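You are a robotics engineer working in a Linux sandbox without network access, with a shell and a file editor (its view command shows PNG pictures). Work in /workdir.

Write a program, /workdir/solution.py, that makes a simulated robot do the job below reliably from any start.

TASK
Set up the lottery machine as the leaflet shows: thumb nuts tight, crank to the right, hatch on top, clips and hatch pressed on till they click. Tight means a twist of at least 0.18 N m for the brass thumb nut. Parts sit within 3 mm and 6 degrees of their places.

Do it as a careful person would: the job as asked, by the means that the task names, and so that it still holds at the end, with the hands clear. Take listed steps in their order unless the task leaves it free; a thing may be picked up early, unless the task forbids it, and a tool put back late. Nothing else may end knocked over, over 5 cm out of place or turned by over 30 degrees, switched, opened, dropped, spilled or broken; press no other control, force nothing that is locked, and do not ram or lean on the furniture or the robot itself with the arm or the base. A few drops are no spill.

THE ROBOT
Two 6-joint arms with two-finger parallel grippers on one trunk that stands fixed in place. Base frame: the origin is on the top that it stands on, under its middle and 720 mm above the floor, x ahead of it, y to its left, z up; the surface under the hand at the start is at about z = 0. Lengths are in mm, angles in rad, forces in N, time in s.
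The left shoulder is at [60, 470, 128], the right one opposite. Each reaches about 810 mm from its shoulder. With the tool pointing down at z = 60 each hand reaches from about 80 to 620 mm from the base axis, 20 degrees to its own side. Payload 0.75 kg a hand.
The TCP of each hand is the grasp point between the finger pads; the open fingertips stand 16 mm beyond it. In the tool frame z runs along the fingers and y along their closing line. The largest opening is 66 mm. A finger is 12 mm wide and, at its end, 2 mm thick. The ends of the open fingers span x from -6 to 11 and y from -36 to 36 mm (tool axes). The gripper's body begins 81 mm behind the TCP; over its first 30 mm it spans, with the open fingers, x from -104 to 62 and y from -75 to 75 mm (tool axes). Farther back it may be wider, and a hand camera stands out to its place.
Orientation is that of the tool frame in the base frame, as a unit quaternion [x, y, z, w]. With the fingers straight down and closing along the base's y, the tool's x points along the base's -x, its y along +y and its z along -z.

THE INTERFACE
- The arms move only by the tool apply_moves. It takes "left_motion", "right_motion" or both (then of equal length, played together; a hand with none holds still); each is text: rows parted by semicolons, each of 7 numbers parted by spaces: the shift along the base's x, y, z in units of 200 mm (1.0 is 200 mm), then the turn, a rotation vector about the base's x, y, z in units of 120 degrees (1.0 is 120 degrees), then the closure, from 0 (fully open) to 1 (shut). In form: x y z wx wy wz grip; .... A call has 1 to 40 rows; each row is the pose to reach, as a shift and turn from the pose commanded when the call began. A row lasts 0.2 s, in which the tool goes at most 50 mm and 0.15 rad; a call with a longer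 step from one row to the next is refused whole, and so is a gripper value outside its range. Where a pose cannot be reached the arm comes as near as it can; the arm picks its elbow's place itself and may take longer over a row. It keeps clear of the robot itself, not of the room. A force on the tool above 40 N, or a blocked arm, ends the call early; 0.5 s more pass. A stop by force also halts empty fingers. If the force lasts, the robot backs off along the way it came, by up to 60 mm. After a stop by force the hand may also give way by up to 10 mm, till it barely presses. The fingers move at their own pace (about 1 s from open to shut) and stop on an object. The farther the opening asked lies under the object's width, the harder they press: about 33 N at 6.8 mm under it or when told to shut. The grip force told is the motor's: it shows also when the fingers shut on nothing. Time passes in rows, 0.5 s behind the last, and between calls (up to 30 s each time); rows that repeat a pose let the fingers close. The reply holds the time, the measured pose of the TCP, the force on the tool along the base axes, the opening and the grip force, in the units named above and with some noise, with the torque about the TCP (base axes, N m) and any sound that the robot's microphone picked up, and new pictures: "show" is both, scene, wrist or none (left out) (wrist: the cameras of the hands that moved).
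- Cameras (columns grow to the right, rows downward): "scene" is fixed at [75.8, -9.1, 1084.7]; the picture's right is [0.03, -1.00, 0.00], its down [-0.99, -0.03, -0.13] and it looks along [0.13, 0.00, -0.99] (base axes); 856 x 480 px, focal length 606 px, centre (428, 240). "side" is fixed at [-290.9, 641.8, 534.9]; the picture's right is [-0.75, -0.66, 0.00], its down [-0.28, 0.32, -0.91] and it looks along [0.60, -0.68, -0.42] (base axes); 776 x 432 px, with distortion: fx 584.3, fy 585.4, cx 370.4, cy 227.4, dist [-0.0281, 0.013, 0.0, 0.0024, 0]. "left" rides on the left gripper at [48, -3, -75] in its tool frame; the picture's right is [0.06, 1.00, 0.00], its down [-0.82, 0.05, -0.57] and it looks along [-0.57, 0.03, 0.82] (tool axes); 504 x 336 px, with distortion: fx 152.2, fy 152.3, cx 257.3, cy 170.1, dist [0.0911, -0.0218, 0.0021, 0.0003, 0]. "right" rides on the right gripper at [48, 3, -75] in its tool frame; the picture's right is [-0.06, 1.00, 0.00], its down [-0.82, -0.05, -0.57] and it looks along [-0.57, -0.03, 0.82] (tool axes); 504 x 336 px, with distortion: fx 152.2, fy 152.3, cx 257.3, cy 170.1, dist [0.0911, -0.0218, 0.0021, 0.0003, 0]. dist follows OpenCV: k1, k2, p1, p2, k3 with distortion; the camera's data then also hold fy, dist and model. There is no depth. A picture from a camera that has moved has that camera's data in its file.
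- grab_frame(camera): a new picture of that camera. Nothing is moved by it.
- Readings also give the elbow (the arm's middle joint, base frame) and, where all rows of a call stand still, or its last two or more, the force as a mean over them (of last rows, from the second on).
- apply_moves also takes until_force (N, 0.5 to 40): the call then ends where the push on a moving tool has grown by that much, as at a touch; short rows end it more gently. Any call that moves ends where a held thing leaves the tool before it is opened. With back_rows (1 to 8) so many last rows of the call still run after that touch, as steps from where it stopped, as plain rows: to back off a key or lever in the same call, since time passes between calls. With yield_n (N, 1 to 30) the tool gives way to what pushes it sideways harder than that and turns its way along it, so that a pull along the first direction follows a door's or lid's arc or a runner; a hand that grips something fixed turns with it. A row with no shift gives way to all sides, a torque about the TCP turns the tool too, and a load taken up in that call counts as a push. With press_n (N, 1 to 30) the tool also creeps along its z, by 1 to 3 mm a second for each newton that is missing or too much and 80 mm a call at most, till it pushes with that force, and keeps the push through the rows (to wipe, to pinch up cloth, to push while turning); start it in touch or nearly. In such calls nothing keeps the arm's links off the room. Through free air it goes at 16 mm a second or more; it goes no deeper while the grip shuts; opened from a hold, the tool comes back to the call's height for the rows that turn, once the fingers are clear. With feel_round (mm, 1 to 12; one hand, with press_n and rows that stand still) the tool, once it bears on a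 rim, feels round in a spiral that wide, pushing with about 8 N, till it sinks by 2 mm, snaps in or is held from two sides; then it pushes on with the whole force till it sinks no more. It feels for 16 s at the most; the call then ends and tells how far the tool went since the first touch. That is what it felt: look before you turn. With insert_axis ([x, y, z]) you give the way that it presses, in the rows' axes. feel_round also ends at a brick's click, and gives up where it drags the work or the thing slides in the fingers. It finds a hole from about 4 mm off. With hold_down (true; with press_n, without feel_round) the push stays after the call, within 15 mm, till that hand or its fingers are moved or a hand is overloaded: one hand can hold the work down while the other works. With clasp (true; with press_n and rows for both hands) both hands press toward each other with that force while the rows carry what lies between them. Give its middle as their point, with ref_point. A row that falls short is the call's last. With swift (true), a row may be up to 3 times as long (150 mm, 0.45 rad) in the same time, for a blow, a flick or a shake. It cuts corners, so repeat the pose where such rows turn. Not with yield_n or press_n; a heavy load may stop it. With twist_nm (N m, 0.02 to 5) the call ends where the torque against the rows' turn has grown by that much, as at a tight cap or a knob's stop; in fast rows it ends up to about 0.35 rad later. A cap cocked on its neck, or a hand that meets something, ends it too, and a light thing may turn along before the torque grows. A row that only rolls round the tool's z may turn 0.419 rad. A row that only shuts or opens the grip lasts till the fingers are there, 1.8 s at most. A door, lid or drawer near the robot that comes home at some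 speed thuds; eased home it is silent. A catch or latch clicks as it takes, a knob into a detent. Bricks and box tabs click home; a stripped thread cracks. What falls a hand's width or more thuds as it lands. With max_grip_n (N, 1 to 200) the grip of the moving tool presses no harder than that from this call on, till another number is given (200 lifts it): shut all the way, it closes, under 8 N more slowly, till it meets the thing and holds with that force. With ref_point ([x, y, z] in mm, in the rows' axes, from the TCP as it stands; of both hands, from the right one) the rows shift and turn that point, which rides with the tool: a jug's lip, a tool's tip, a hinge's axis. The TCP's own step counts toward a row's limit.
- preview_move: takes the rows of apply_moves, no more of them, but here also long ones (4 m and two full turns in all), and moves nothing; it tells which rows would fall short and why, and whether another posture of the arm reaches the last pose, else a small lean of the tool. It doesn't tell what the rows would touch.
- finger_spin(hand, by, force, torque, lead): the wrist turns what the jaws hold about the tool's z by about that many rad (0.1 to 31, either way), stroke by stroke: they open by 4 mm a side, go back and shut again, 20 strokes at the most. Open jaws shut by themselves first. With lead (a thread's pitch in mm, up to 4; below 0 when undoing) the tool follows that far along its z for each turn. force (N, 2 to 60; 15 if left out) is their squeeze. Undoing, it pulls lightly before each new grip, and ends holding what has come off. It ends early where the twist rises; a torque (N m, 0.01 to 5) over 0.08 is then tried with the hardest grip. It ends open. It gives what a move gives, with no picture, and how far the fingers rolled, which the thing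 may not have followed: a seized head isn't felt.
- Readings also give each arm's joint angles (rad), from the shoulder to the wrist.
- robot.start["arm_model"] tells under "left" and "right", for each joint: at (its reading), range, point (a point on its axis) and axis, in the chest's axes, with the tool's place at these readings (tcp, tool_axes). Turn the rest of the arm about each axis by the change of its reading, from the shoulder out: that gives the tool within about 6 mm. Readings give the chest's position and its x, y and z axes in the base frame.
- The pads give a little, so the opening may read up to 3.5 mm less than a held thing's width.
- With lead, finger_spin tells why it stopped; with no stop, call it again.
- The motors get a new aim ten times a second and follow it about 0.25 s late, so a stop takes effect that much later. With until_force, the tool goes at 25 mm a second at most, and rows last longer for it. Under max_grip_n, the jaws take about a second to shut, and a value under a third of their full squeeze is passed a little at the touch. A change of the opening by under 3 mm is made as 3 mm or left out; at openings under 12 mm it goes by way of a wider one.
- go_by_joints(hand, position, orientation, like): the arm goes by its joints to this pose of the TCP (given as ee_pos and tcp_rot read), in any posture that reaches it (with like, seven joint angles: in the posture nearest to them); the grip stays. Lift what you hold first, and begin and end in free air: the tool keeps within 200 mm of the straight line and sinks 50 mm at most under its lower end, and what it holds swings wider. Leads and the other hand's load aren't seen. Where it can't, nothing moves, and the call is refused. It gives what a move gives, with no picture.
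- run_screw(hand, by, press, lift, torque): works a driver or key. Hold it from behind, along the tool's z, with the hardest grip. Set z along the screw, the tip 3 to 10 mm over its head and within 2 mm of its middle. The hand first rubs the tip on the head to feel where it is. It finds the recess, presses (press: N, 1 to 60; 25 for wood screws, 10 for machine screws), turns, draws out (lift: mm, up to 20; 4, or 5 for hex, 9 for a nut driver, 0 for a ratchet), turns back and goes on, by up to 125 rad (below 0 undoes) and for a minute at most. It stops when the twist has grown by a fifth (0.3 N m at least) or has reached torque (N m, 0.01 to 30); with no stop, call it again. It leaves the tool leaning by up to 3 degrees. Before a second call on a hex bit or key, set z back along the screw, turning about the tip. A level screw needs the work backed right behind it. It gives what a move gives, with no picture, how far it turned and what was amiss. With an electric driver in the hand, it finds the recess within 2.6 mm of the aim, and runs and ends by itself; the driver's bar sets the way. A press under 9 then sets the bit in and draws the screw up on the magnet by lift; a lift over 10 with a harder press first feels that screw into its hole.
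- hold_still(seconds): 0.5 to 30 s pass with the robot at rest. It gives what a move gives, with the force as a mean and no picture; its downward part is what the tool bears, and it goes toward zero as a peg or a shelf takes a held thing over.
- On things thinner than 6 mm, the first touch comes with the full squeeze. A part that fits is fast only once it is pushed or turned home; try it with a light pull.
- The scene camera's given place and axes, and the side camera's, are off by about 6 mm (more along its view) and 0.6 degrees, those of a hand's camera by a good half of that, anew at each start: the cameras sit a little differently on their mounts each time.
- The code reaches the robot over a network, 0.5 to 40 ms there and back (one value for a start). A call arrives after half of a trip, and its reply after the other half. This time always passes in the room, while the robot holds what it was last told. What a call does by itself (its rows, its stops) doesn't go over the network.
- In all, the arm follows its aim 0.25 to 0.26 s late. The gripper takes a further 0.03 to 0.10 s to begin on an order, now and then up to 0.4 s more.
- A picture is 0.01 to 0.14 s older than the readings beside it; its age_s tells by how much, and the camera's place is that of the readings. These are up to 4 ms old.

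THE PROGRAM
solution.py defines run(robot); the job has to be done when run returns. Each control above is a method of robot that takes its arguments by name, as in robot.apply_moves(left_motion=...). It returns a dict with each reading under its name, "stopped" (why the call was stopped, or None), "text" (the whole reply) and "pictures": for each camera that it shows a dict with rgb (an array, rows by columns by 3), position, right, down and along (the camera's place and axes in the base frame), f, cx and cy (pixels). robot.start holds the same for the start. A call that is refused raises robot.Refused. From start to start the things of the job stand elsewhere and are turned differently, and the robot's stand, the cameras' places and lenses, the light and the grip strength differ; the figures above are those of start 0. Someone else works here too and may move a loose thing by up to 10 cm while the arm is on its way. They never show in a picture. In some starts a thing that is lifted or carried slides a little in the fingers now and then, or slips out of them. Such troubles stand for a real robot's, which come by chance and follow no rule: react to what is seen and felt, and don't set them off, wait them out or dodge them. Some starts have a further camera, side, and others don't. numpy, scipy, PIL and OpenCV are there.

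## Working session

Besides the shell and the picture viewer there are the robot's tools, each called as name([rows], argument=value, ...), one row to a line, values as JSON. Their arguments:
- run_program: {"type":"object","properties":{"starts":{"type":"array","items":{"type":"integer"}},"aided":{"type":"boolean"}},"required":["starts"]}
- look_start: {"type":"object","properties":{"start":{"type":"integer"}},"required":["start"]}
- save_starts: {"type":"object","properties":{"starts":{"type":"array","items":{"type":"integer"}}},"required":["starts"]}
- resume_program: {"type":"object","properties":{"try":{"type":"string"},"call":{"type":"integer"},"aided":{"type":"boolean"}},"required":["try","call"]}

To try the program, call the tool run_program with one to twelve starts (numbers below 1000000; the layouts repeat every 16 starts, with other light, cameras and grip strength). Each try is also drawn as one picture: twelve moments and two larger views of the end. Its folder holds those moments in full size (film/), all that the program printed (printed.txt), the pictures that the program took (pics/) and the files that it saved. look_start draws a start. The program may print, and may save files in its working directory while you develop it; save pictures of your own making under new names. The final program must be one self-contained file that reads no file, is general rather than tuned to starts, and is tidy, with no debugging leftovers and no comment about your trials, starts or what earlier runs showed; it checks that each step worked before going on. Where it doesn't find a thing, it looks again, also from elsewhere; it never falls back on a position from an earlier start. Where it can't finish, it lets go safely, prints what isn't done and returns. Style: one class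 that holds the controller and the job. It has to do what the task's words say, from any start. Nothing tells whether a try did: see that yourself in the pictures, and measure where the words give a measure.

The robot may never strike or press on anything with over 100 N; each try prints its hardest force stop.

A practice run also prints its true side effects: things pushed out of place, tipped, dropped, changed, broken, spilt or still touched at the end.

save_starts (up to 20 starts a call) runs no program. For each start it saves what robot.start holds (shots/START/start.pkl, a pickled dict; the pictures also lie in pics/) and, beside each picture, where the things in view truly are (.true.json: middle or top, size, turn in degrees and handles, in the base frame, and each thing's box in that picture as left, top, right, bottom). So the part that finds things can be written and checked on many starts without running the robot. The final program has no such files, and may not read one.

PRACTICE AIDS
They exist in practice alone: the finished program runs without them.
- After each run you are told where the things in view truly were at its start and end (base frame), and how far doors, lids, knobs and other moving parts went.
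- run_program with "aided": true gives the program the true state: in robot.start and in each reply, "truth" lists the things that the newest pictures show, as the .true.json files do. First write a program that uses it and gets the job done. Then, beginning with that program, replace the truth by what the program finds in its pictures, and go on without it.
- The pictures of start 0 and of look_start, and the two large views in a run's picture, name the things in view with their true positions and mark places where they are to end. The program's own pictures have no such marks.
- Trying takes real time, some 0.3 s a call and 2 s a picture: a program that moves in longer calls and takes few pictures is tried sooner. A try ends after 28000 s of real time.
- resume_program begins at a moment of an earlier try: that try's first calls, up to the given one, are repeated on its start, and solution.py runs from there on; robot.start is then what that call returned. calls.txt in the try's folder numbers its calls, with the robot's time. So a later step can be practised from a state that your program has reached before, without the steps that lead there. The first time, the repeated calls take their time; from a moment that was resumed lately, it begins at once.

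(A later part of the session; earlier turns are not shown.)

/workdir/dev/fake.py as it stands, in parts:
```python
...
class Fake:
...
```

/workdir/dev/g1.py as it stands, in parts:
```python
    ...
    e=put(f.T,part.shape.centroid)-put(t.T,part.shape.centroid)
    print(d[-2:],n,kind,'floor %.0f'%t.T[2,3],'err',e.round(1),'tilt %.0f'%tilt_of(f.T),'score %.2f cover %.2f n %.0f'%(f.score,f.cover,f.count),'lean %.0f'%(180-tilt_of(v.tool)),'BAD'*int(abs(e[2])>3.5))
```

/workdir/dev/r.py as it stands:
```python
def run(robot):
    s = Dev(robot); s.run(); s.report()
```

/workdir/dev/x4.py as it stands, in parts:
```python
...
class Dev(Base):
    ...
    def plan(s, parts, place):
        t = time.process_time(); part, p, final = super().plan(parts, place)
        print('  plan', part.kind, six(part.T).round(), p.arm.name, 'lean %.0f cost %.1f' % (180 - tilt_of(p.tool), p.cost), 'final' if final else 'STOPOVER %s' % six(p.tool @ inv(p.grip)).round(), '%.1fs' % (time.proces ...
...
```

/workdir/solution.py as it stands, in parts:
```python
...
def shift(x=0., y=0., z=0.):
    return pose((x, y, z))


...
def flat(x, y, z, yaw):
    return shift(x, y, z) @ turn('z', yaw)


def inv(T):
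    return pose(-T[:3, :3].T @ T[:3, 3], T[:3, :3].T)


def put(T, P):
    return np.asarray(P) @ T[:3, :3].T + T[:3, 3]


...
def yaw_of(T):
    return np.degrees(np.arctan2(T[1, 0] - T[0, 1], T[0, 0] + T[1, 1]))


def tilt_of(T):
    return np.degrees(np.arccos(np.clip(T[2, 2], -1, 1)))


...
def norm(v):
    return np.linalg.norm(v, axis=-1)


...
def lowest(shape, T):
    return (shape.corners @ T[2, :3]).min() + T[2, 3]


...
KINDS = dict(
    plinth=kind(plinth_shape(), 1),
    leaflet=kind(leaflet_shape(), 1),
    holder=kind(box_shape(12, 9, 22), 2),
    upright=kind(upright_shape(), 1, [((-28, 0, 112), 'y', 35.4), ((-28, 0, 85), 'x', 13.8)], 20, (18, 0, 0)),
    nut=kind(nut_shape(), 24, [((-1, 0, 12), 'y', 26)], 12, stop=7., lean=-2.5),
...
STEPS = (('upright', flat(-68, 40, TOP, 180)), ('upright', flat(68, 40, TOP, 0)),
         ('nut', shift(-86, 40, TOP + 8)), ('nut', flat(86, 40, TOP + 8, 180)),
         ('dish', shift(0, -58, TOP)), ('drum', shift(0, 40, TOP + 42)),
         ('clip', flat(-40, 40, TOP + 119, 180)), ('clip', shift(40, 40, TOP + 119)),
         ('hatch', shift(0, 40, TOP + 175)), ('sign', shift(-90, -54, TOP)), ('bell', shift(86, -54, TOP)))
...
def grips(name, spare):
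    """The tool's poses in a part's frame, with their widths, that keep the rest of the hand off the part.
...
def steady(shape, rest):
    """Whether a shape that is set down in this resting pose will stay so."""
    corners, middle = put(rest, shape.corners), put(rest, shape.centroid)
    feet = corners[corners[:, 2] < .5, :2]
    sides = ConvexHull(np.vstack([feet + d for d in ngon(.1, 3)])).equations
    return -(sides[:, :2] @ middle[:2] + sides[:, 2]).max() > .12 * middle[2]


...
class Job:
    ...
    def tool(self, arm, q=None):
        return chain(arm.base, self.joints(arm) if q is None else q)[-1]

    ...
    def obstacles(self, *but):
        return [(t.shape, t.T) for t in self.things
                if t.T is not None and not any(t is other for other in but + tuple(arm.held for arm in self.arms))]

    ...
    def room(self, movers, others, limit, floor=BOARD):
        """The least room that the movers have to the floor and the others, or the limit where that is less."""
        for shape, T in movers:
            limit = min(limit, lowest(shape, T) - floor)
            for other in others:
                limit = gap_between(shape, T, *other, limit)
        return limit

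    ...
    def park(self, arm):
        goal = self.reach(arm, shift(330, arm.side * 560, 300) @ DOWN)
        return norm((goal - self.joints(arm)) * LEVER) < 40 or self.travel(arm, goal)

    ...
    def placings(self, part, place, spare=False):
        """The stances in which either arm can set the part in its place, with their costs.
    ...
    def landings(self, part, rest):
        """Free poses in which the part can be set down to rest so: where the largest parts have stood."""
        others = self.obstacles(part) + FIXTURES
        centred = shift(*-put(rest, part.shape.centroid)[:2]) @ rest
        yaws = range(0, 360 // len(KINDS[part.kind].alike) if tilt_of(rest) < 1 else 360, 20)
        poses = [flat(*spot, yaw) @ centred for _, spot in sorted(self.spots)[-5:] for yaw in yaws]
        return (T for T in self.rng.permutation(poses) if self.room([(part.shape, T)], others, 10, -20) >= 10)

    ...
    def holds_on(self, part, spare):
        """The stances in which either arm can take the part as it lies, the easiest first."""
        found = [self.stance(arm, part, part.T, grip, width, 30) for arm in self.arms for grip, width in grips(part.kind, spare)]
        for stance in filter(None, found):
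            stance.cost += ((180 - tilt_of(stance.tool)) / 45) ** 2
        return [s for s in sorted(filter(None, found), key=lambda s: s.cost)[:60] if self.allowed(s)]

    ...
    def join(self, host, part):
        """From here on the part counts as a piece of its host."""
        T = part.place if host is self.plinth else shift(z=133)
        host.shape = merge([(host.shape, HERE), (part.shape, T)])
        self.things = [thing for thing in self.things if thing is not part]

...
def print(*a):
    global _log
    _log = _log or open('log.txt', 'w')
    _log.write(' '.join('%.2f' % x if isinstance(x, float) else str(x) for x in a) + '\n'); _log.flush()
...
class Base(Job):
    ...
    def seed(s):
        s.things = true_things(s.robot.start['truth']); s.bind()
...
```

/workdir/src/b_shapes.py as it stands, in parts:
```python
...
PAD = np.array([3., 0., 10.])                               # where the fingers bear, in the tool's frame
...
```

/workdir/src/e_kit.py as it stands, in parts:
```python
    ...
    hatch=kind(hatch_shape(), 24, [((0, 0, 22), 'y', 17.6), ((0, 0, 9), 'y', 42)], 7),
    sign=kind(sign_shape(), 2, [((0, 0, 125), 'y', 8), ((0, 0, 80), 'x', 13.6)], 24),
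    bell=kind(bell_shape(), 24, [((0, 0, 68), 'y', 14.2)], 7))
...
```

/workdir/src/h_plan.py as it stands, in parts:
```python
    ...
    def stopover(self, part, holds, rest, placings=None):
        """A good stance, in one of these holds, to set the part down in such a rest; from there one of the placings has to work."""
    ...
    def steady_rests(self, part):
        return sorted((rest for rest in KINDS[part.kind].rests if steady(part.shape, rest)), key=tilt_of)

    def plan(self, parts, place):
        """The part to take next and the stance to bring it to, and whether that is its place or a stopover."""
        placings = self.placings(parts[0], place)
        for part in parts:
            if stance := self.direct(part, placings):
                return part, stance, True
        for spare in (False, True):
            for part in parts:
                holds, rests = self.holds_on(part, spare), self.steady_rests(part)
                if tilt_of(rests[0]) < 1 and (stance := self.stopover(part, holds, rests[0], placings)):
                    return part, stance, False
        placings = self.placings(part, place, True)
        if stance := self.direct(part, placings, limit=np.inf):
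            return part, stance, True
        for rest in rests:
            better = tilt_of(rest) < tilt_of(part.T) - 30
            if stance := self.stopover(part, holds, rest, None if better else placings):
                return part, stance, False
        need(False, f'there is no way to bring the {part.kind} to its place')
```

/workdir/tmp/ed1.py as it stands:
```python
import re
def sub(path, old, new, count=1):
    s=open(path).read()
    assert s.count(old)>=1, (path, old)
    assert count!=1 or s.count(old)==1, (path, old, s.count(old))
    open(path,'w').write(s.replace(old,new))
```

View /workdir/tmp/m.png

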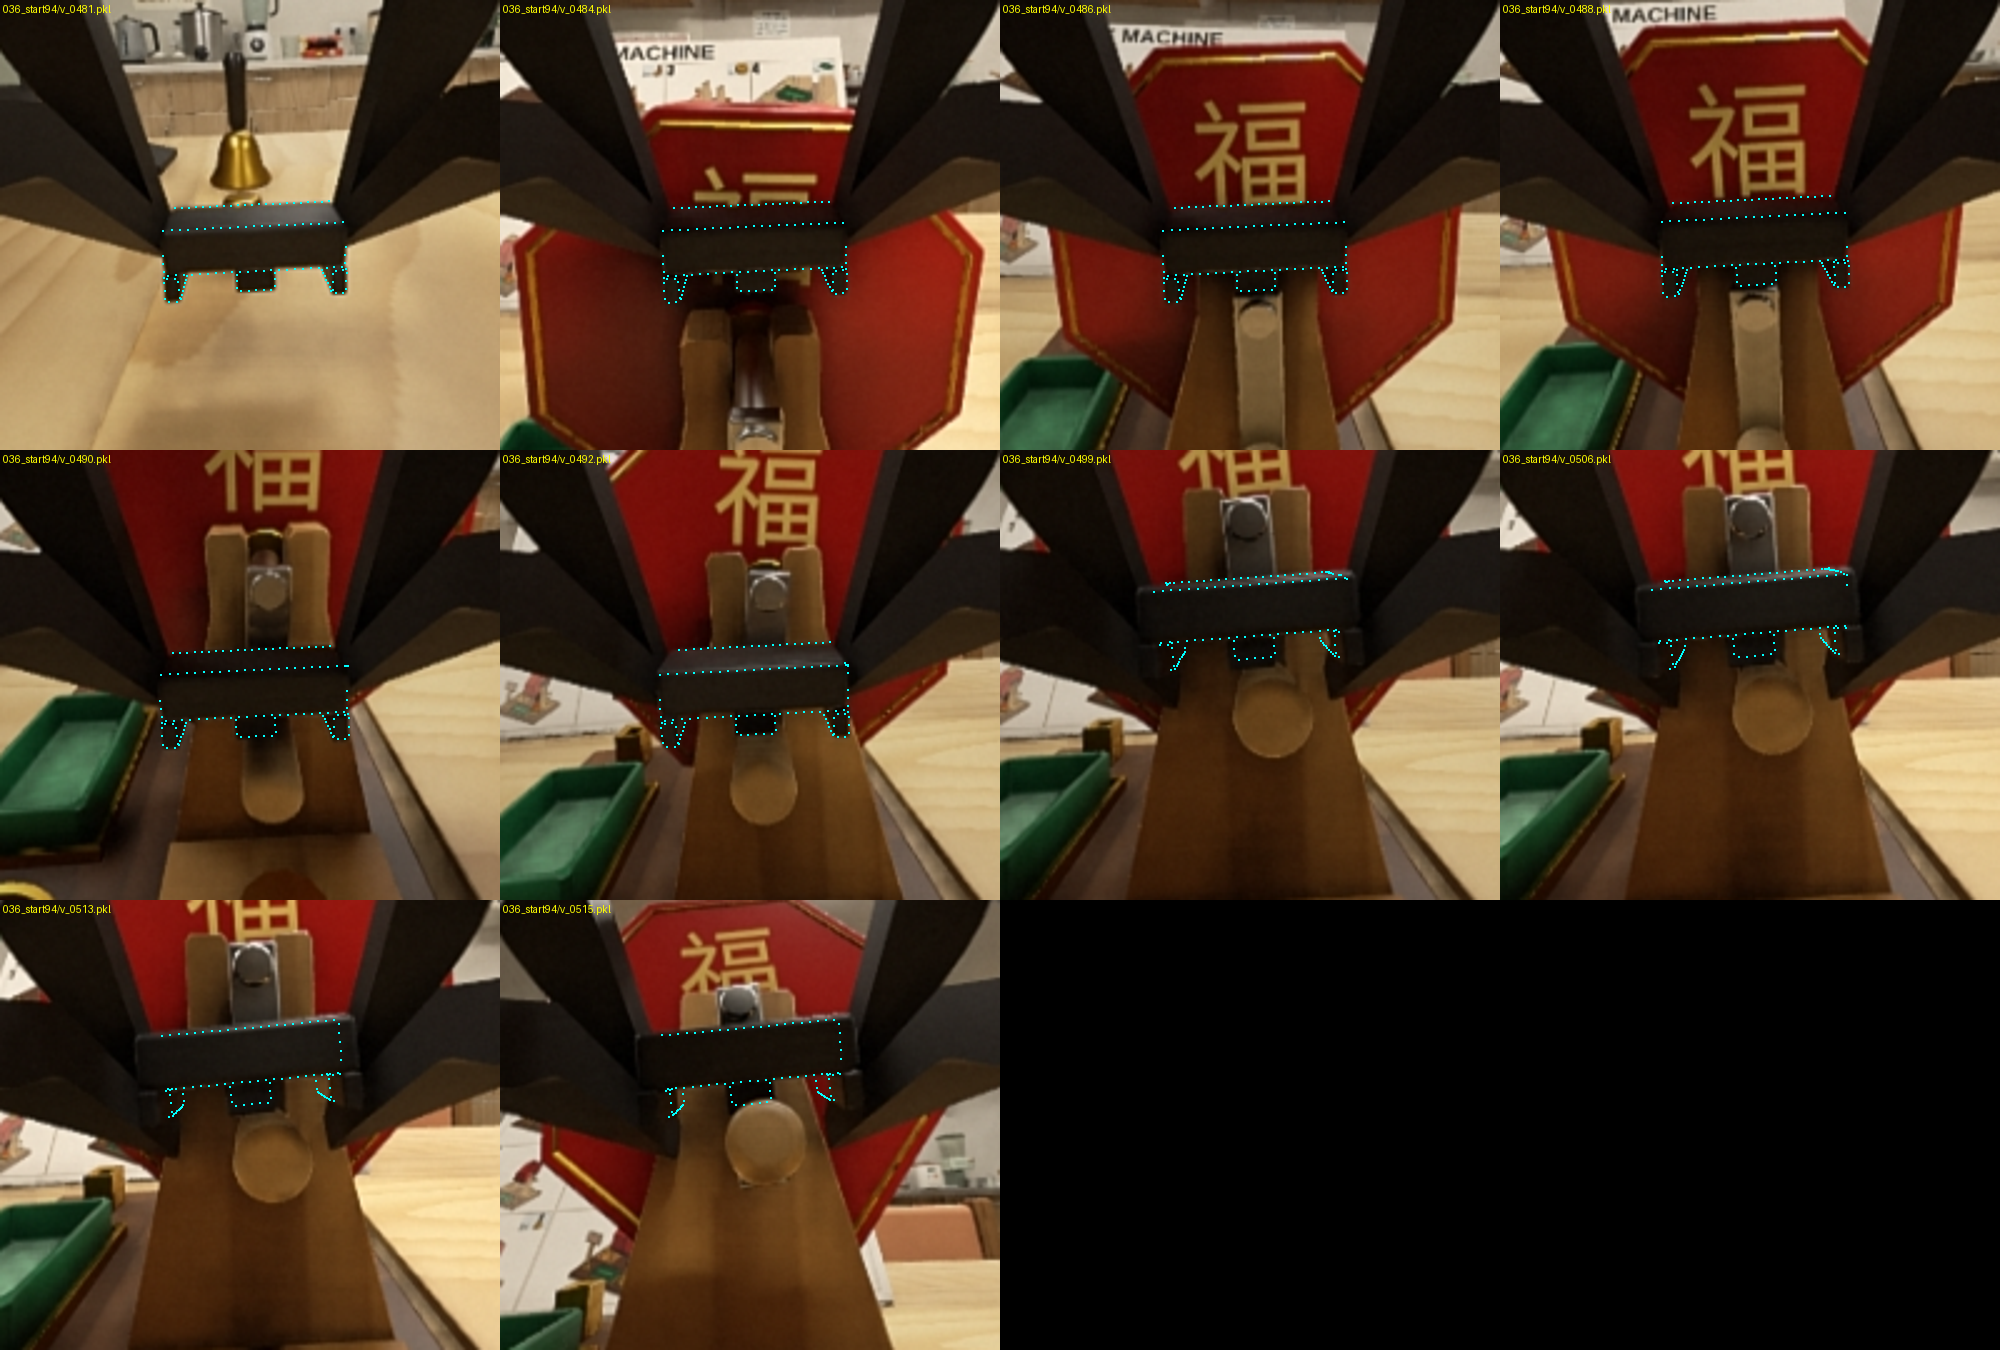

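```bash
cd /workdir/tmp; rm -f m.png; python3 ../dev/vw.py 040_start96 m.png 2 1.1 - 0 88 91 106 131 && echo made; sed -n '/DROP clip/,$p' ../runs/040_start97/log.txt | grep -v 'fall short\|  see ' | cut -c1-150 | head -40
```

```text
made
  DROP clip 475 [337. -23. 177.   2.  -1. -89.]
   call 476 ['heard: thud']
clip: the left hand did not get through
  RECOVER clip 477
   spot 481 clip q 0.58 by [  70.4  138.1    4.6   12.9   -7.6 -134.6]
  recovered 481 [('le clip', [413.0, 125.0, 18.0], -44.0, 180), ('le clip', [127.0, -306.0, 10.0], 36.0, 0)]
  plan clip [409. 115.   6. -14.  -1. 135.] left lean 10 cost 0.1 STOPOVER [376. 110.   8.  -0.   0. -40.] 0.9s
   spot 484 clip q 0.48 by [ 2.6 -3.2 -5.3  3.6 10.4 -0. ]
   spot 486 clip q 0.58 by [-0.9 -0.3 -0.3  0.   0.   0.1]
  plan clip [376. 110.   5.  -0.  -0. -40.] left lean 20 cost 3.5 final 0.6s
   spot 508 clip q 0.50 by [   2.2    1.2   -0.7  138.4 -115.     0.1]
clip: the clip cannot be gripped as planned
  RECOVER clip 508
   spot 514 clip q 0.59 by [ 1.  -1.8 -8.   0.  -0.   0.6]
   spot 514 clip q 0.00 by [0. 0. 0. 0. 0. 0.]
   spot 517 clip q 0.64 by [ -1.3   0.3   2.4 108.4 130.8  -5.2]
  recovered 518 [('le clip', [380.0, 122.0, 18.0], -39.0, 180), ('le clip', [127.0, -306.0, 10.0], 36.0, 0)]
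  plan clip [378. 110.   7. -11.   9. 140.] left lean 10 cost 0.1 STOPOVER [376. 110.   8.  -0.   0. -40.] 1.0s
   spot 521 clip q 0.51 by [ 2.4  0.2 -6.7  9.1  5.5  0.4]
   spot 523 clip q 0.57 by [-0.1  0.6 -0.2 -0.  -0.  -0.1]
  plan clip [376. 109.   4.   0.  -0. -40.] left lean 20 cost 3.5 final 0.6s
   spot 545 clip q 0.51 by [   1.5    0.5    0.   139.  -114.3   -0. ]
clip: the clip cannot be gripped as planned
  RECOVER clip 545
  recovered 549 [('le clip', [379.0, 120.0, 18.0], -39.0, 180), ('le clip', [127.0, -306.0, 10.0], 36.0, 0)]
clip: there is no way to bring the clip to its place
  RECOVER clip 623
   spot 628 clip q 0.59 by [ 0.2  0.2 -0.   0.  -0.  -0. ]
   spot 628 clip q 0.00 by [0. 0. 0. 0. 0. 0.]
   spot 631 clip q 0.64 by [ -1.    0.1   2.5 106.4 133.4   5. ]
  recovered 632 [('le clip', [379.0, 120.0, 18.0], -39.0, 180), ('le clip', [127.0, -306.0, 10.0], 36.0, 0)]
  plan clip [378. 109.   7. -13.  -0. 141.] left lean 10 cost 0.1 STOPOVER [376. 110.   8.  -0.   0. -60.] 1.0s
   spot 635 clip q 0.50 by [ 0.4 -1.8 -6.9  3.2  9.4 -0.7]
   spot 637 clip q 0.55 by [-0.6 -0.1 -0.1 -0.  -0.   0.2]
  plan clip [375. 110.   4.   0.   0. -60.] left lean 20 cost 3.5 final 0.6s
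   spot 661 clip q 0.47 by [   0.4   -0.5    0.5   91.1 -155.2   -0.3]
clip: the clip cannot be gripped as planned
  RECOVER clip 661
   spot 665 clip q 0.52 by [ -3.1   1.2  -0.1  -2.3 -11.5   0.6]
  recovered 665 [('le clip', [377.0, 120.0, 18.0], -59.0, 180), ('le clip', [127.0, -306.0, 10.0], 36.0, 0)]
```

View /workdir/tmp/m.png

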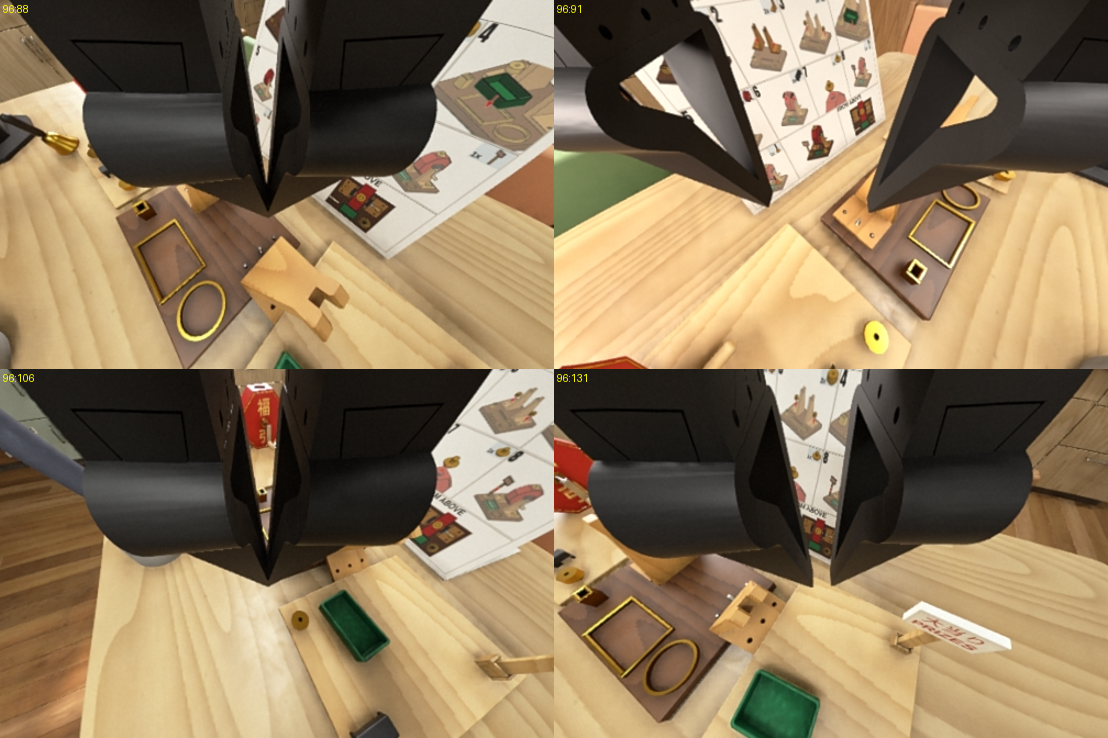

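```bash
cd /workdir; ls dev; cat dev/p1.py; ls dev/p*.py | xargs -n1 head -1
```

```text
a_geo.py
bundle.py
c_vision.py
col1.py
col2.py
col3.py
col4.py
crop.py
d1.py
d2.py
d3.py
d4.py
d5.py
d6.py
d7.py
data.py
dump.py
e1.py
e2.py
e3.py
e4.py
e5.py
e6.py
ends.py
f1.py
f2.py
f3.py
fake.py
g1.py
g2.py
g3.py
h1.py
h2.py
h3.py
h4.py
inj.py
k1.py
k2.py
k3.py
lg
mont.py
old
p1.py
p2.py
p3.py
q1.py
r.py
r2.py
r3.py
reg.py
s1.py
shapes1.py
show.py
sm
t3.py
t4.py
tools.py
vw.py
w1.py
x1.py
x2.py
x3.py
x4.py
xlib.py
import sys; sys.path[:0]=['/workdir','/workdir/dev']
from fake import Fake
from solution import *
from builtins import print
for st in map(int,sys.argv[1:]):
    r=Fake(st); s=Base(r); s.seed(); out=[]
    for arm in s.arms: s.park(arm)
    for kind,rel in STEPS:
        for k in range(3):
            t0=time.time(); place=s.place(kind,rel)
            parts=sorted([t for t in s.things if t.kind==kind and t.place is None],key=lambda t:norm((t.T-place)[:3,3]))
            try: part,p,final=s.plan(parts,place)
            except RuntimeError as e: out.append('!!'+str(e)); part=parts[0]; break
            out.append('%s:%s%.0f/%.1f%s%s'%(kind[:3],p.arm.name[0],180-tilt_of(p.tool),p.cost+s.picking(part,p).cost,'' if final else ' VIA%s'%six(p.tool@inv(p.grip)).round(),' %.0fs'%(time.time()-t0) if time.time()-t0>3 else ''))
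            if kind!='sign': s.spots.append((part.shape.radius,(*put(part.T,part.shape.centroid)[:2],lowest(part.shape,part.T))))
            if final: break
            part.T=p.tool@inv(p.grip)
        part.T,part.place=place,rel
        if kind=='upright': s.join(s.plinth,part)
    print(st,' '.join(out),flush=True)
import sys; sys.path[:0]=['/workdir','/workdir/dev']
import sys; sys.path[:0]=['/workdir','/workdir/dev']
import sys; sys.path[:0]=['/workdir','/workdir/dev']
```

```bash
cd /workdir; ./mk dev/x4.py dev/r.py; cat > dev/p4.py <<'EOF'
"""can the planner get each kind out of each rest?  p4.py layout kinds..."""
import sys; sys.path[:0]=['/workdir','/workdir/dev']
from fake import Fake
from solution import *
from builtins import print
r=Fake(int(sys.argv[1])); s=Base(r); s.seed(); dice=np.random.default_rng(0)
for arm in s.arms: s.park(arm)
seen=set()
for kind,rel in STEPS:
    place=s.place(kind,rel)
    part=sorted([t for t in s.things if t.kind==kind and t.place is None],key=lambda t:norm((t.T-place)[:3,3]))[0]
    if kind!='sign': s.spots.append((part.shape.radius,(*put(part.T,part.shape.centroid)[:2],lowest(part.shape,part.T))))
    if kind in sys.argv[2:] and kind not in seen:
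        seen.add(kind)
        for rest in KINDS[kind].rests[:-1 if len(KINDS[kind].alike)>2 else None]:
            out=[]
            for rep in range(3):
                while True:
                    T=flat(dice.uniform(200,440),dice.uniform(-330,330),8,dice.uniform(0,360))@shift(*-put(rest,part.shape.centroid)[:2])@rest
                    if s.room([(part.shape,T)],s.obstacles(part),25,-20)>=25: break
                part.T=T; t0=time.time(); way=''
                for k in range(5):
                    try: _,p,final=s.plan([part],place)
                    except RuntimeError as e: way+=' FAIL'; break
                    if final: way+=' ok'; break
                    part.T=p.tool@inv(p.grip)
                    T=min(KINDS[kind].rests,key=lambda R:-max(put(A,R[2,:3])@part.T[2,:3] for A in KINDS[kind].alike))
                    way+=' %.0f'%tilt_of(part.T)
                    if hasattr(s,'level'): part.T=s.level(part,part.T); part.T=shift(z=8-lowest(part.shape,part.T))@part.T
                out.append(way+' %.0fs'%(time.time()-t0))
            print(kind,'up',rest[2,:3].round(1),'tilt %.0f'%tilt_of(rest),'steady' if steady(part.shape,rest) else 'wobbly','|'.join(out),flush=True)
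    part.T,part.place=place,rel
    if kind=='upright': s.join(s.plinth,part)
EOF
cd tmp; (timeout 550 python3 ../dev/p4.py 0 nut clip hatch bell > p4a.txt 2>&1 &); timeout 550 python3 ../dev/p4.py 0 upright dish sign drum > p4b.txt 2>&1; sleep 5; cat p4a.txt p4b.txt
```

```text
nut up [0. 0. 1.] tilt 0 steady  ok 0s| ok 0s| 0 ok 1s
nut up [0.3 1.  0. ] tilt 90 steady  0 ok 1s| 46 0 ok 3s| 46 0 ok 2s
nut up [ 0.  0. -1.] tilt 180 steady  90 0 ok 3s| 90 0 ok 3s| 90 0 ok 3s
nut up [-0.7  0.2  0.7] tilt 46 steady  ok 0s| 0 ok 1s| 0 ok 1s
clip up [0. 0. 1.] tilt 0 steady  ok 1s| 0 ok 3s| ok 1s
clip up [0. 1. 0.] tilt 90 steady  FAIL 6s| FAIL 6s| 0 ok 3s
clip up [1. 0. 0.] tilt 90 steady  ok 1s| ok 1s| ok 1s
clip up [ 0.  0. -1.] tilt 180 steady  90 FAIL 12s| 90 FAIL 13s| 90 FAIL 12s
hatch up [0. 0. 1.] tilt 0 steady  ok 0s| ok 0s| ok 0s
hatch up [-0.8  0.2 -0.6] tilt 125 steady  ok 0s| ok 0s| FAIL 8s
hatch up [0.3 1.  0. ] tilt 90 wobbly  ok 0s| ok 0s| ok 0s
hatch up [ 0.  0. -1.] tilt 180 steady  125 FAIL 14s| 125 ok 2s| 125 ok 2s
bell up [0. 0. 1.] tilt 0 steady  ok 1s| ok 2s| ok 2s
bell up [ 0.7  0.7 -0.2] tilt 100 steady  ok 2s| 0 ok 4s| 0 ok 4s
bell up [ 0.  0. -1.] tilt 180 wobbly  100 ok 5s| 100 ok 5s| 100 FAIL 12s
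upright up [0. 0. 1.] tilt 0 steady  ok 1s| ok 0s| ok 0s
upright up [ 0.  -1.  -0.2] tilt 101 steady  0 ok 1s| 0 ok 1s| 0 ok 1s
upright up [-0.9  0.  -0.4] tilt 116 steady  0 ok 1s| 0 ok 1s| FAIL 2s
upright up [ 0.   1.  -0.2] tilt 101 steady  FAIL 2s| FAIL 2s| 0 ok 1s
upright up [1. 0. 0.] tilt 90 steady  0 ok 1s| FAIL 2s| 0 ok 2s
dish up [0. 0. 1.] tilt 0 steady  ok 2s| ok 1s| ok 2s
dish up [1. 0. 0.] tilt 90 steady  0 ok 4s| 0 ok 3s| 0 ok 5s
dish up [0. 1. 0.] tilt 90 steady  90 ok 7s| 90 ok 7s| 90 ok 6s
dish up [ 0.  0. -1.] tilt 180 steady  90 ok 6s| 90 0 ok 8s| 90 ok 6s
drum up [0. 0. 1.] tilt 0 steady  ok 3s| ok 2s| ok 2s
drum up [ 0.9  0.  -0.4] tilt 112 steady  90 ok 21s| 90 ok 24s| 90 ok 22s
drum up [0.9 0.  0.4] tilt 68 steady  0 ok 4s| 0 ok 4s| 0 ok 4s
drum up [-0.7 -0.7  0. ] tilt 90 wobbly  0 ok 4s| ok 2s| 0 ok 4s
drum up [-0.7  0.7 -0. ] tilt 90 wobbly  0 ok 4s| 0 ok 4s| 0 ok 5s
drum up [ 0.9 -0.4  0. ] tilt 90 steady  0 ok 4s| FAIL 14s| 45 ok 16s
drum up [ 0.9  0.4 -0. ] tilt 90 steady  45 0 ok 18s| 0 ok 4s| FAIL 15s
drum up [-0.8  0.  -0.5] tilt 123 steady  90 ok 16s| 90 45 0 ok 31s| 90 ok 15s
drum up [0.  0.7 0.7] tilt 45 steady  0 ok 4s| 0 ok 4s| 0 ok 4s
drum up [ 0.  1. -0.] tilt 90 steady  0 ok 4s| 0 ok 4s| 0 ok 4s
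drum up [ 0.   0.7 -0.7] tilt 135 steady  45 0 ok 17s| 45 0 ok 17s| 0 ok 4s
drum up [ 0.9  0.3 -0.3] tilt 105 steady  45 0 ok 17s| FAIL 15s| FAIL 13s
drum up [0.9 0.3 0.3] tilt 75 steady  0 ok 4s| 0 ok 5s| FAIL 14s
drum up [ 0.  -0.7  0.7] tilt 45 steady  ok 2s| ok 2s| ok 2s
drum up [ 0. -1.  0.] tilt 90 steady  ok 2s| ok 2s| 0 ok 4s
drum up [ 0.9 -0.3  0.3] tilt 75 steady  0 ok 4s| ok 2s| ok 2s
drum up [ 0.9 -0.3 -0.3] tilt 105 steady  90 ok 17s| 45 ok 16s| 90 ok 16s
drum up [ 0.  -0.7 -0.7] tilt 135 steady  ok 2s| ok 2s| 45 ok 16s
```

```bash
cd /workdir/tmp; cat > e.py <<'EOF'
from ed1 import sub
p='../src/h_plan.py'
sub(p, """        return sorted((rest for rest in KINDS[part.kind].rests if steady(part.shape, rest)), key=tilt_of)
""", """        rests = [rest for rest in KINDS[part.kind].rests if steady(part.shape, rest)]
        return sorted(rests, key=lambda rest: tilt_of(rest) + put(rest, part.shape.centroid)[2] / 10)
""")
sub(p, """        for rest in rests:
            better = tilt_of(rest) < tilt_of(part.T) - 30
            if stance := self.stopover(part, holds, rest, None if better else placings):
                return part, stance, False
""", """        ways = [(rest, None if tilt_of(rest) < tilt_of(part.T) - 30 else placings) for rest in rests]
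        for rest, sequels in ways + [(rest, None) for rest in rests]:
            if stance := self.stopover(part, holds, rest, sequels):
                return part, stance, False
""")
EOF
python3 e.py; cat p4b.txt | grep sign; cd ..; ./mk dev/x4.py dev/r.py; cd tmp;  (timeout 500 python3 ../dev/p4.py 0 clip hatch > p4a.txt 2>&1 &); timeout 500 python3 ../dev/p4.py 0 upright sign > p4b.txt 2>&1; sleep 45; cat p4a.txt p4b.txt
```

```text
clip up [0. 0. 1.] tilt 0 steady  ok 1s| ok 1s| 0 ok 3s
clip up [0. 1. 0.] tilt 90 steady  0 ok 2s| 90 90 90 90 0 21s| 0 ok 3s
clip up [1. 0. 0.] tilt 90 steady  ok 1s| ok 1s| ok 1s
clip up [ 0.  0. -1.] tilt 180 steady  90 0 ok 7s| 90 ok 5s| 90 ok 6s
hatch up [0. 0. 1.] tilt 0 steady  ok 0s| ok 1s| ok 1s
hatch up [-0.8  0.2 -0.6] tilt 125 steady  ok 0s| ok 0s| ok 0s
hatch up [0.3 1.  0. ] tilt 90 wobbly  ok 0s| ok 0s| ok 0s
upright up [0. 0. 1.] tilt 0 steady  ok 1s| ok 1s| ok 1s
upright up [ 0.  -1.  -0.2] tilt 101 steady  0 ok 1s| 0 ok 2s| 0 ok 1s
upright up [-0.9  0.  -0.4] tilt 116 steady  0 ok 1s| 0 ok 1s| 116 116 116 0 ok 7s
upright up [ 0.   1.  -0.2] tilt 101 steady  101 101 101 101 101 10s| 101 101 101 101 101 10s| 0 ok 1s
upright up [1. 0. 0.] tilt 90 steady  0 ok 1s| 90 90 0 ok 6s| 0 ok 2s
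sign up [0. 0. 1.] tilt 0 wobbly  ok 1s| ok 1s| ok 1s
sign up [0. 1. 0.] tilt 90 steady  90 90 90 90 90 9s| 90 90 90 90 90 8s| 90 90 90 90 90 9s
sign up [-1.   0.   0.2] tilt 77 steady  ok 1s| ok 1s| ok 1s
sign up [ 0.  0. -1.] tilt 180 wobbly  77 ok 2s| 77 ok 2s| 90 90 90 90 90 9s
```

```bash
cd /workdir; grep -n "def sign_shape" -A9 src/b_shapes.py; grep -n "^PAD\|^HAND\|^OPEN" src/*.py; grep -n "def hand_shape" -B1 -A22 src/b_shapes.py; cat > dev/p5.py <<'EOF'
import sys; sys.path[:0]=['/workdir','/workdir/dev']
from fake import Fake
from solution import *
from builtins import print
r=Fake(0); s=Base(r); s.seed(); want,ri=sys.argv[1],int(sys.argv[2])
for arm in s.arms: s.park(arm)
def name(g): return '%s%s'%(put(g,PAD).round().astype(int),g[:3,2].round(1))
for kind,rel in STEPS:
    place=s.place(kind,rel)
    part=sorted([t for t in s.things if t.kind==kind and t.place is None],key=lambda t:norm((t.T-place)[:3,3]))[0]
    if kind==want:
        rest=KINDS[kind].rests[ri]; print('all',len(grips(kind,True)),sorted({name(g) for g,w in grips(kind,True)[::2] if w<14 and abs(g[0,1])>.9}))
        print('placings',sorted({p.arm.name[0]+name(p.grip) for p in s.placings(part,place,True) if abs(p.grip[0,1])>.9}))
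        for yaw in (0,90,180,270):
            part.T=flat(330,-330,8,yaw)@shift(*-put(rest,part.shape.centroid)[:2])@rest
            s.things=[t for t in s.things if t.place is not None or t is s.plinth or t is part]
            print(yaw,'holds',sorted({p.arm.name[0]+name(p.grip) for p in s.holds_on(part,True)}))
        break
    part.T,part.place=place,rel
    if kind=='upright': s.join(s.plinth,part)
EOF
cd tmp; python3 ../dev/p5.py sign 1 | sed "s/  */ /g; s/', '/ /g" | cut -c1-900
```

```text
71:def sign_shape():
72-    s = new_shape(3, 'white')
73-    add_prism(s, rect(-30, 30, -4, 4), 100.3, 140, .4)
74-    s.colour = 'beech'
75-    add_prism(s, rect(-6.8, 6.8, -3.9, 3.9), 0, 100.3, ends=(1, 0))
76-    return finish(s)
77-
78-
79-def nut_shape():
80-    s = new_shape(2, 'brass')
src/b_shapes.py:121:OPEN = 66.                                                  # the widest opening
src/b_shapes.py:122:PAD = np.array([3., 0., 10.])                               # where the fingers bear, in the tool's frame
128-@lru_cache(None)
129:def hand_shape(width, with_camera=True):
130-    s = new_shape(4, halo=1.2)
131-    for side in (-1, 1):
132-        T = np.diag([1., side, 1, 1]) @ shift(y=width / 2)
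133-        tip = [(-1.2, 0, 15.4), (-1.2, 1.5, 15.4), (8.8, 0, 16.6), (8.8, 1.5, 16.6)]
134-        add_hull(s, tip + [(-27, 7, -55), (-27, 26, -55), (19.5, 5, -39), (19.5, 26, -39)], T)
135-        add_solid(s, ngon(10.8, 8), 6.5, 26, T @ shift(16.5, 0, -50) @ turn('x', -90))
136-        add_solid(s, rect(-26, 22, 7, 26), -81, -52, T)
137-    add_solid(s, rect(-23, 23, -75, 75), -102, -81)
138-    if with_camera:
139-        add_solid(s, ngon(37.5, 12), -102, -86)
140-        add_solid(s, rect(42, 62, -14, 14), -95, -65)
141-        add_solid(s, rect(-104, -58, -26, 26), -152, -104)
142-        add_solid(s, rect(-60, 50, -32, 32), -150, -102)
143-        add_solid(s, rect(-30, 30, -32, 32), -225, -150)
144-    return finish(s)
145-
146-
147-@lru_cache(None)
148-def finger_outline(width):
149-    s = new_shape(4)
150-    for side in (-1, 1):
151-        for a, b in FINGER_EDGES:
all 66 ['[ 0 0 80][ 0. 1. -0.3] [ 0 0 80][-0. -0.3 1. ] [ 0 0 80][-0. -0.5 0.9] [ 0 0 80][-0. -0.7 0.7] [ 0 0 80][-0. -0.9 0.5] [ 0 0 80][-0. -0.9 -0.5] [ 0 0 80][-0. -1. 0.3] [ 0 0 80][-0. -1. -0.3] [ 0 0 80][-0. -1. -0.] [ 0 0 80][0. 0.3 1. ] [ 0 0 80][0. 0.7 0.7] [ 0 0 80][0. 0.9 0.5] [ 0 0 80][0. 1. 0.3] [ 0 0 80][0. 0. 1.] [ 0 0 80][0. 1. 0.]']
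placings []
0 holds ['r[ 0 4 79][-0. -1. 0.3] r[ 0 4 80][-0. -1. -0.] r[ 0 -4 80][0. 1. 0.] r[ 0 -4 81][ 0. 1. -0.3]']
90 holds ['r[ 0 4 79][-0. -1. 0.3] r[ 0 4 80][-0. -1. -0.] r[ 0 -4 80][0. 1. 0.] r[ 0 -4 81][ 0. 1. -0.3]']
180 holds ['r[ 0 3 78][-0. -0.9 0.5] r[ 0 4 79][-0. -1. 0.3] r[ 0 4 80][-0. -1. -0.] r[ 0 -4 80][0. 1. 0.] r[ 0 -4 81][ 0. 1. -0.3]']
270 holds ['r[ 0 3 78][-0. -0.9 0.5] r[ 0 4 79][-0. -1. 0.3] r[ 0 4 80][-0. -1. -0.] r[ 0 -4 80][0. 1. 0.] r[ 0 -4 81][ 0. 1. -0.3]']
```

```bash
cd /workdir/tmp; cat > e.py <<'EOF'
from ed1 import sub
sub('../src/e_kit.py', """((0, 0, 80), 'x', 13.6)], 24)""", """((0, 2.5, 70), 'x', 13.6), ((0, -2.5, 70), 'x', 13.6)], 24)""")
EOF
python3 e.py; cd ..; ./mk dev/x4.py dev/r.py; cat > dev/p6.py <<'EOF'
import sys; sys.path[:0]=['/workdir','/workdir/dev']
from fake import Fake
from solution import *
from builtins import print
r=Fake(0); s=Base(r); s.seed()
for arm in s.arms: s.park(arm)
def name(g): return '%d%s'%(put(g,PAD)[2].round(),g[:3,2].round(1))
kind,rel=STEPS[0]; place=s.place(kind,rel)
part=sorted([t for t in s.things if t.kind==kind and t.place is None],key=lambda t:norm((t.T-place)[:3,3]))[0]
s.spots.append((part.shape.radius,(*put(part.T,part.shape.centroid)[:2],lowest(part.shape,part.T))))
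rest=KINDS[kind].rests[3]; placings=s.placings(part,place)
print('upright landings',sorted(round(yaw_of(T)) for T in s.landings(part,KINDS[kind].rests[0])))
for T in sorted(s.landings(part,rest),key=lambda T:np.arctan2(T[1,2],T[0,2])):
    part.T=T; holds=s.holds_on(part,True)
    print('top toward %.0f'%np.degrees(np.arctan2(T[1,2],T[0,2])),len(holds),bool(s.stopover(part,holds,KINDS[kind].rests[0],placings)),bool(s.stopover(part,holds,KINDS[kind].rests[0])),sorted({p.arm.name[0]+name(p.grip) for p in holds if p.grip[2,2]<-.3}))
EOF
cd tmp; (timeout 300 python3 ../dev/p4.py 0 sign > p4b.txt 2>&1 &) ; python3 ../dev/p6.py | sed "s/  */ /g; s/', '/ /g" | cut -c1-200; sleep 20; cat p4b.txt
```

```text
upright landings [-20, 0, 20, 40, 60, 80, 100, 120, 140, 160, 180]
top toward -170 28 True True ['l85[-0. -0.7 -0.7] l85[-0. -0.9 -0.5] l87[-0. -0.9 -0.5] l88[-0. -0.7 -0.7] r85[-0. -0.7 -0.7] r85[-0. -0.9 -0.5] r87[-0. -0.9 -0.5] r88[-0. -0.7 -0.7]']
top toward -150 26 True True ['l85[-0. -0.9 -0.5] l87[-0. -0.9 -0.5] r85[-0. -0.9 -0.5] r87[-0. -0.9 -0.5]']
top toward -50 2 False False []
top toward -30 9 False False []
top toward -10 8 False False []
top toward 10 8 False False []
top toward 30 15 True True ['l85[-0. -0.9 -0.5]']
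top toward 50 22 True True ['l85[-0. -0.7 -0.7] l85[-0. -0.9 -0.5] l87[-0. -0.9 -0.5] l88[-0. -0.7 -0.7]']
top toward 70 12 False False []
top toward 90 10 False False []
sign up [0. 0. 1.] tilt 0 wobbly  ok 1s| ok 1s| ok 1s
sign up [0. 1. 0.] tilt 90 steady  90 90 90 90 90 8s| 90 90 90 90 90 7s| 90 90 90 90 90 7s
```

```bash
cd /workdir/tmp; python3 ../dev/p5.py sign 1 | sed "s/  */ /g; s/', '/ /g" | cut -c1-700 | tail -5
```

```text
placings []
0 holds ['r[ 0 5 73][-0. -0.7 -0.7] r[ 0 6 69][-0. -1. 0.3] r[ 0 6 70][-0. -1. -0.] r[ 0 6 71][-0. -1. -0.3] r[ 0 6 72][-0. -0.9 -0.5] r[ 0 -5 73][ 0. 0.7 -0.7] r[ 0 -6 68][0. 0.9 0.5] r[ 0 -6 69][0. 1. 0.3] r[ 0 -6 70][0. 1. 0.] r[ 0 -6 71][ 0. 1. -0.3] r[ 0 -6 72][ 0. 0.9 -0.5]']
90 holds ['r[ 0 5 67][-0. -0.7 0.7] r[ 0 5 73][-0. -0.7 -0.7] r[ 0 6 68][-0. -0.9 0.5] r[ 0 6 69][-0. -1. 0.3] r[ 0 6 70][-0. -1. -0.] r[ 0 6 71][-0. -1. -0.3] r[ 0 6 72][-0. -0.9 -0.5] r[ 0 -5 67][0. 0.7 0.7] r[ 0 -5 73][ 0. 0.7 -0.7] r[ 0 -6 68][0. 0.9 0.5] r[ 0 -6 69][0. 1. 0.3] r[ 0 -6 70][0. 1. 0.] r[ 0 -6 71][ 0. 1. -0.3] r[ 0 -6 72][ 0. 0.9 -0.5]']
180 holds ['r[ 0 5 67][-0. -0.7 0.7] r[ 0 5 73][-0. -0.7 -0.7] r[ 0 6 68][-0. -0.9 0.5] r[ 0 6 69][-0. -1. 0.3] r[ 0 6 70][-0. -1. -0.] r[ 0 6 71][-0. -1. -0.3] r[ 0 6 72][-0. -0.9 -0.5] r[ 0 -5 67][0. 0.7 0.7] r[ 0 -6 68][0. 0.9 0.5] r[ 0 -6 69][0. 1. 0.3] r[ 0 -6 70][0. 1. 0.] r[ 0 -6 71][ 0. 1. -0.3] r[ 0 -6 72][ 0. 0.9 -0.5]']
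270 holds ['r[ 0 5 67][-0. -0.7 0.7] r[ 0 5 73][-0. -0.7 -0.7] r[ 0 6 68][-0. -0.9 0.5] r[ 0 6 69][-0. -1. 0.3] r[ 0 6 70][-0. -1. -0.] r[ 0 6 71][-0. -1. -0.3] r[ 0 -5 73][ 0. 0.7 -0.7] r[ 0 -6 68][0. 0.9 0.5] r[ 0 -6 69][0. 1. 0.3] r[ 0 -6 70][0. 1. 0.] r[ 0 -6 71][ 0. 1. -0.3]']
```

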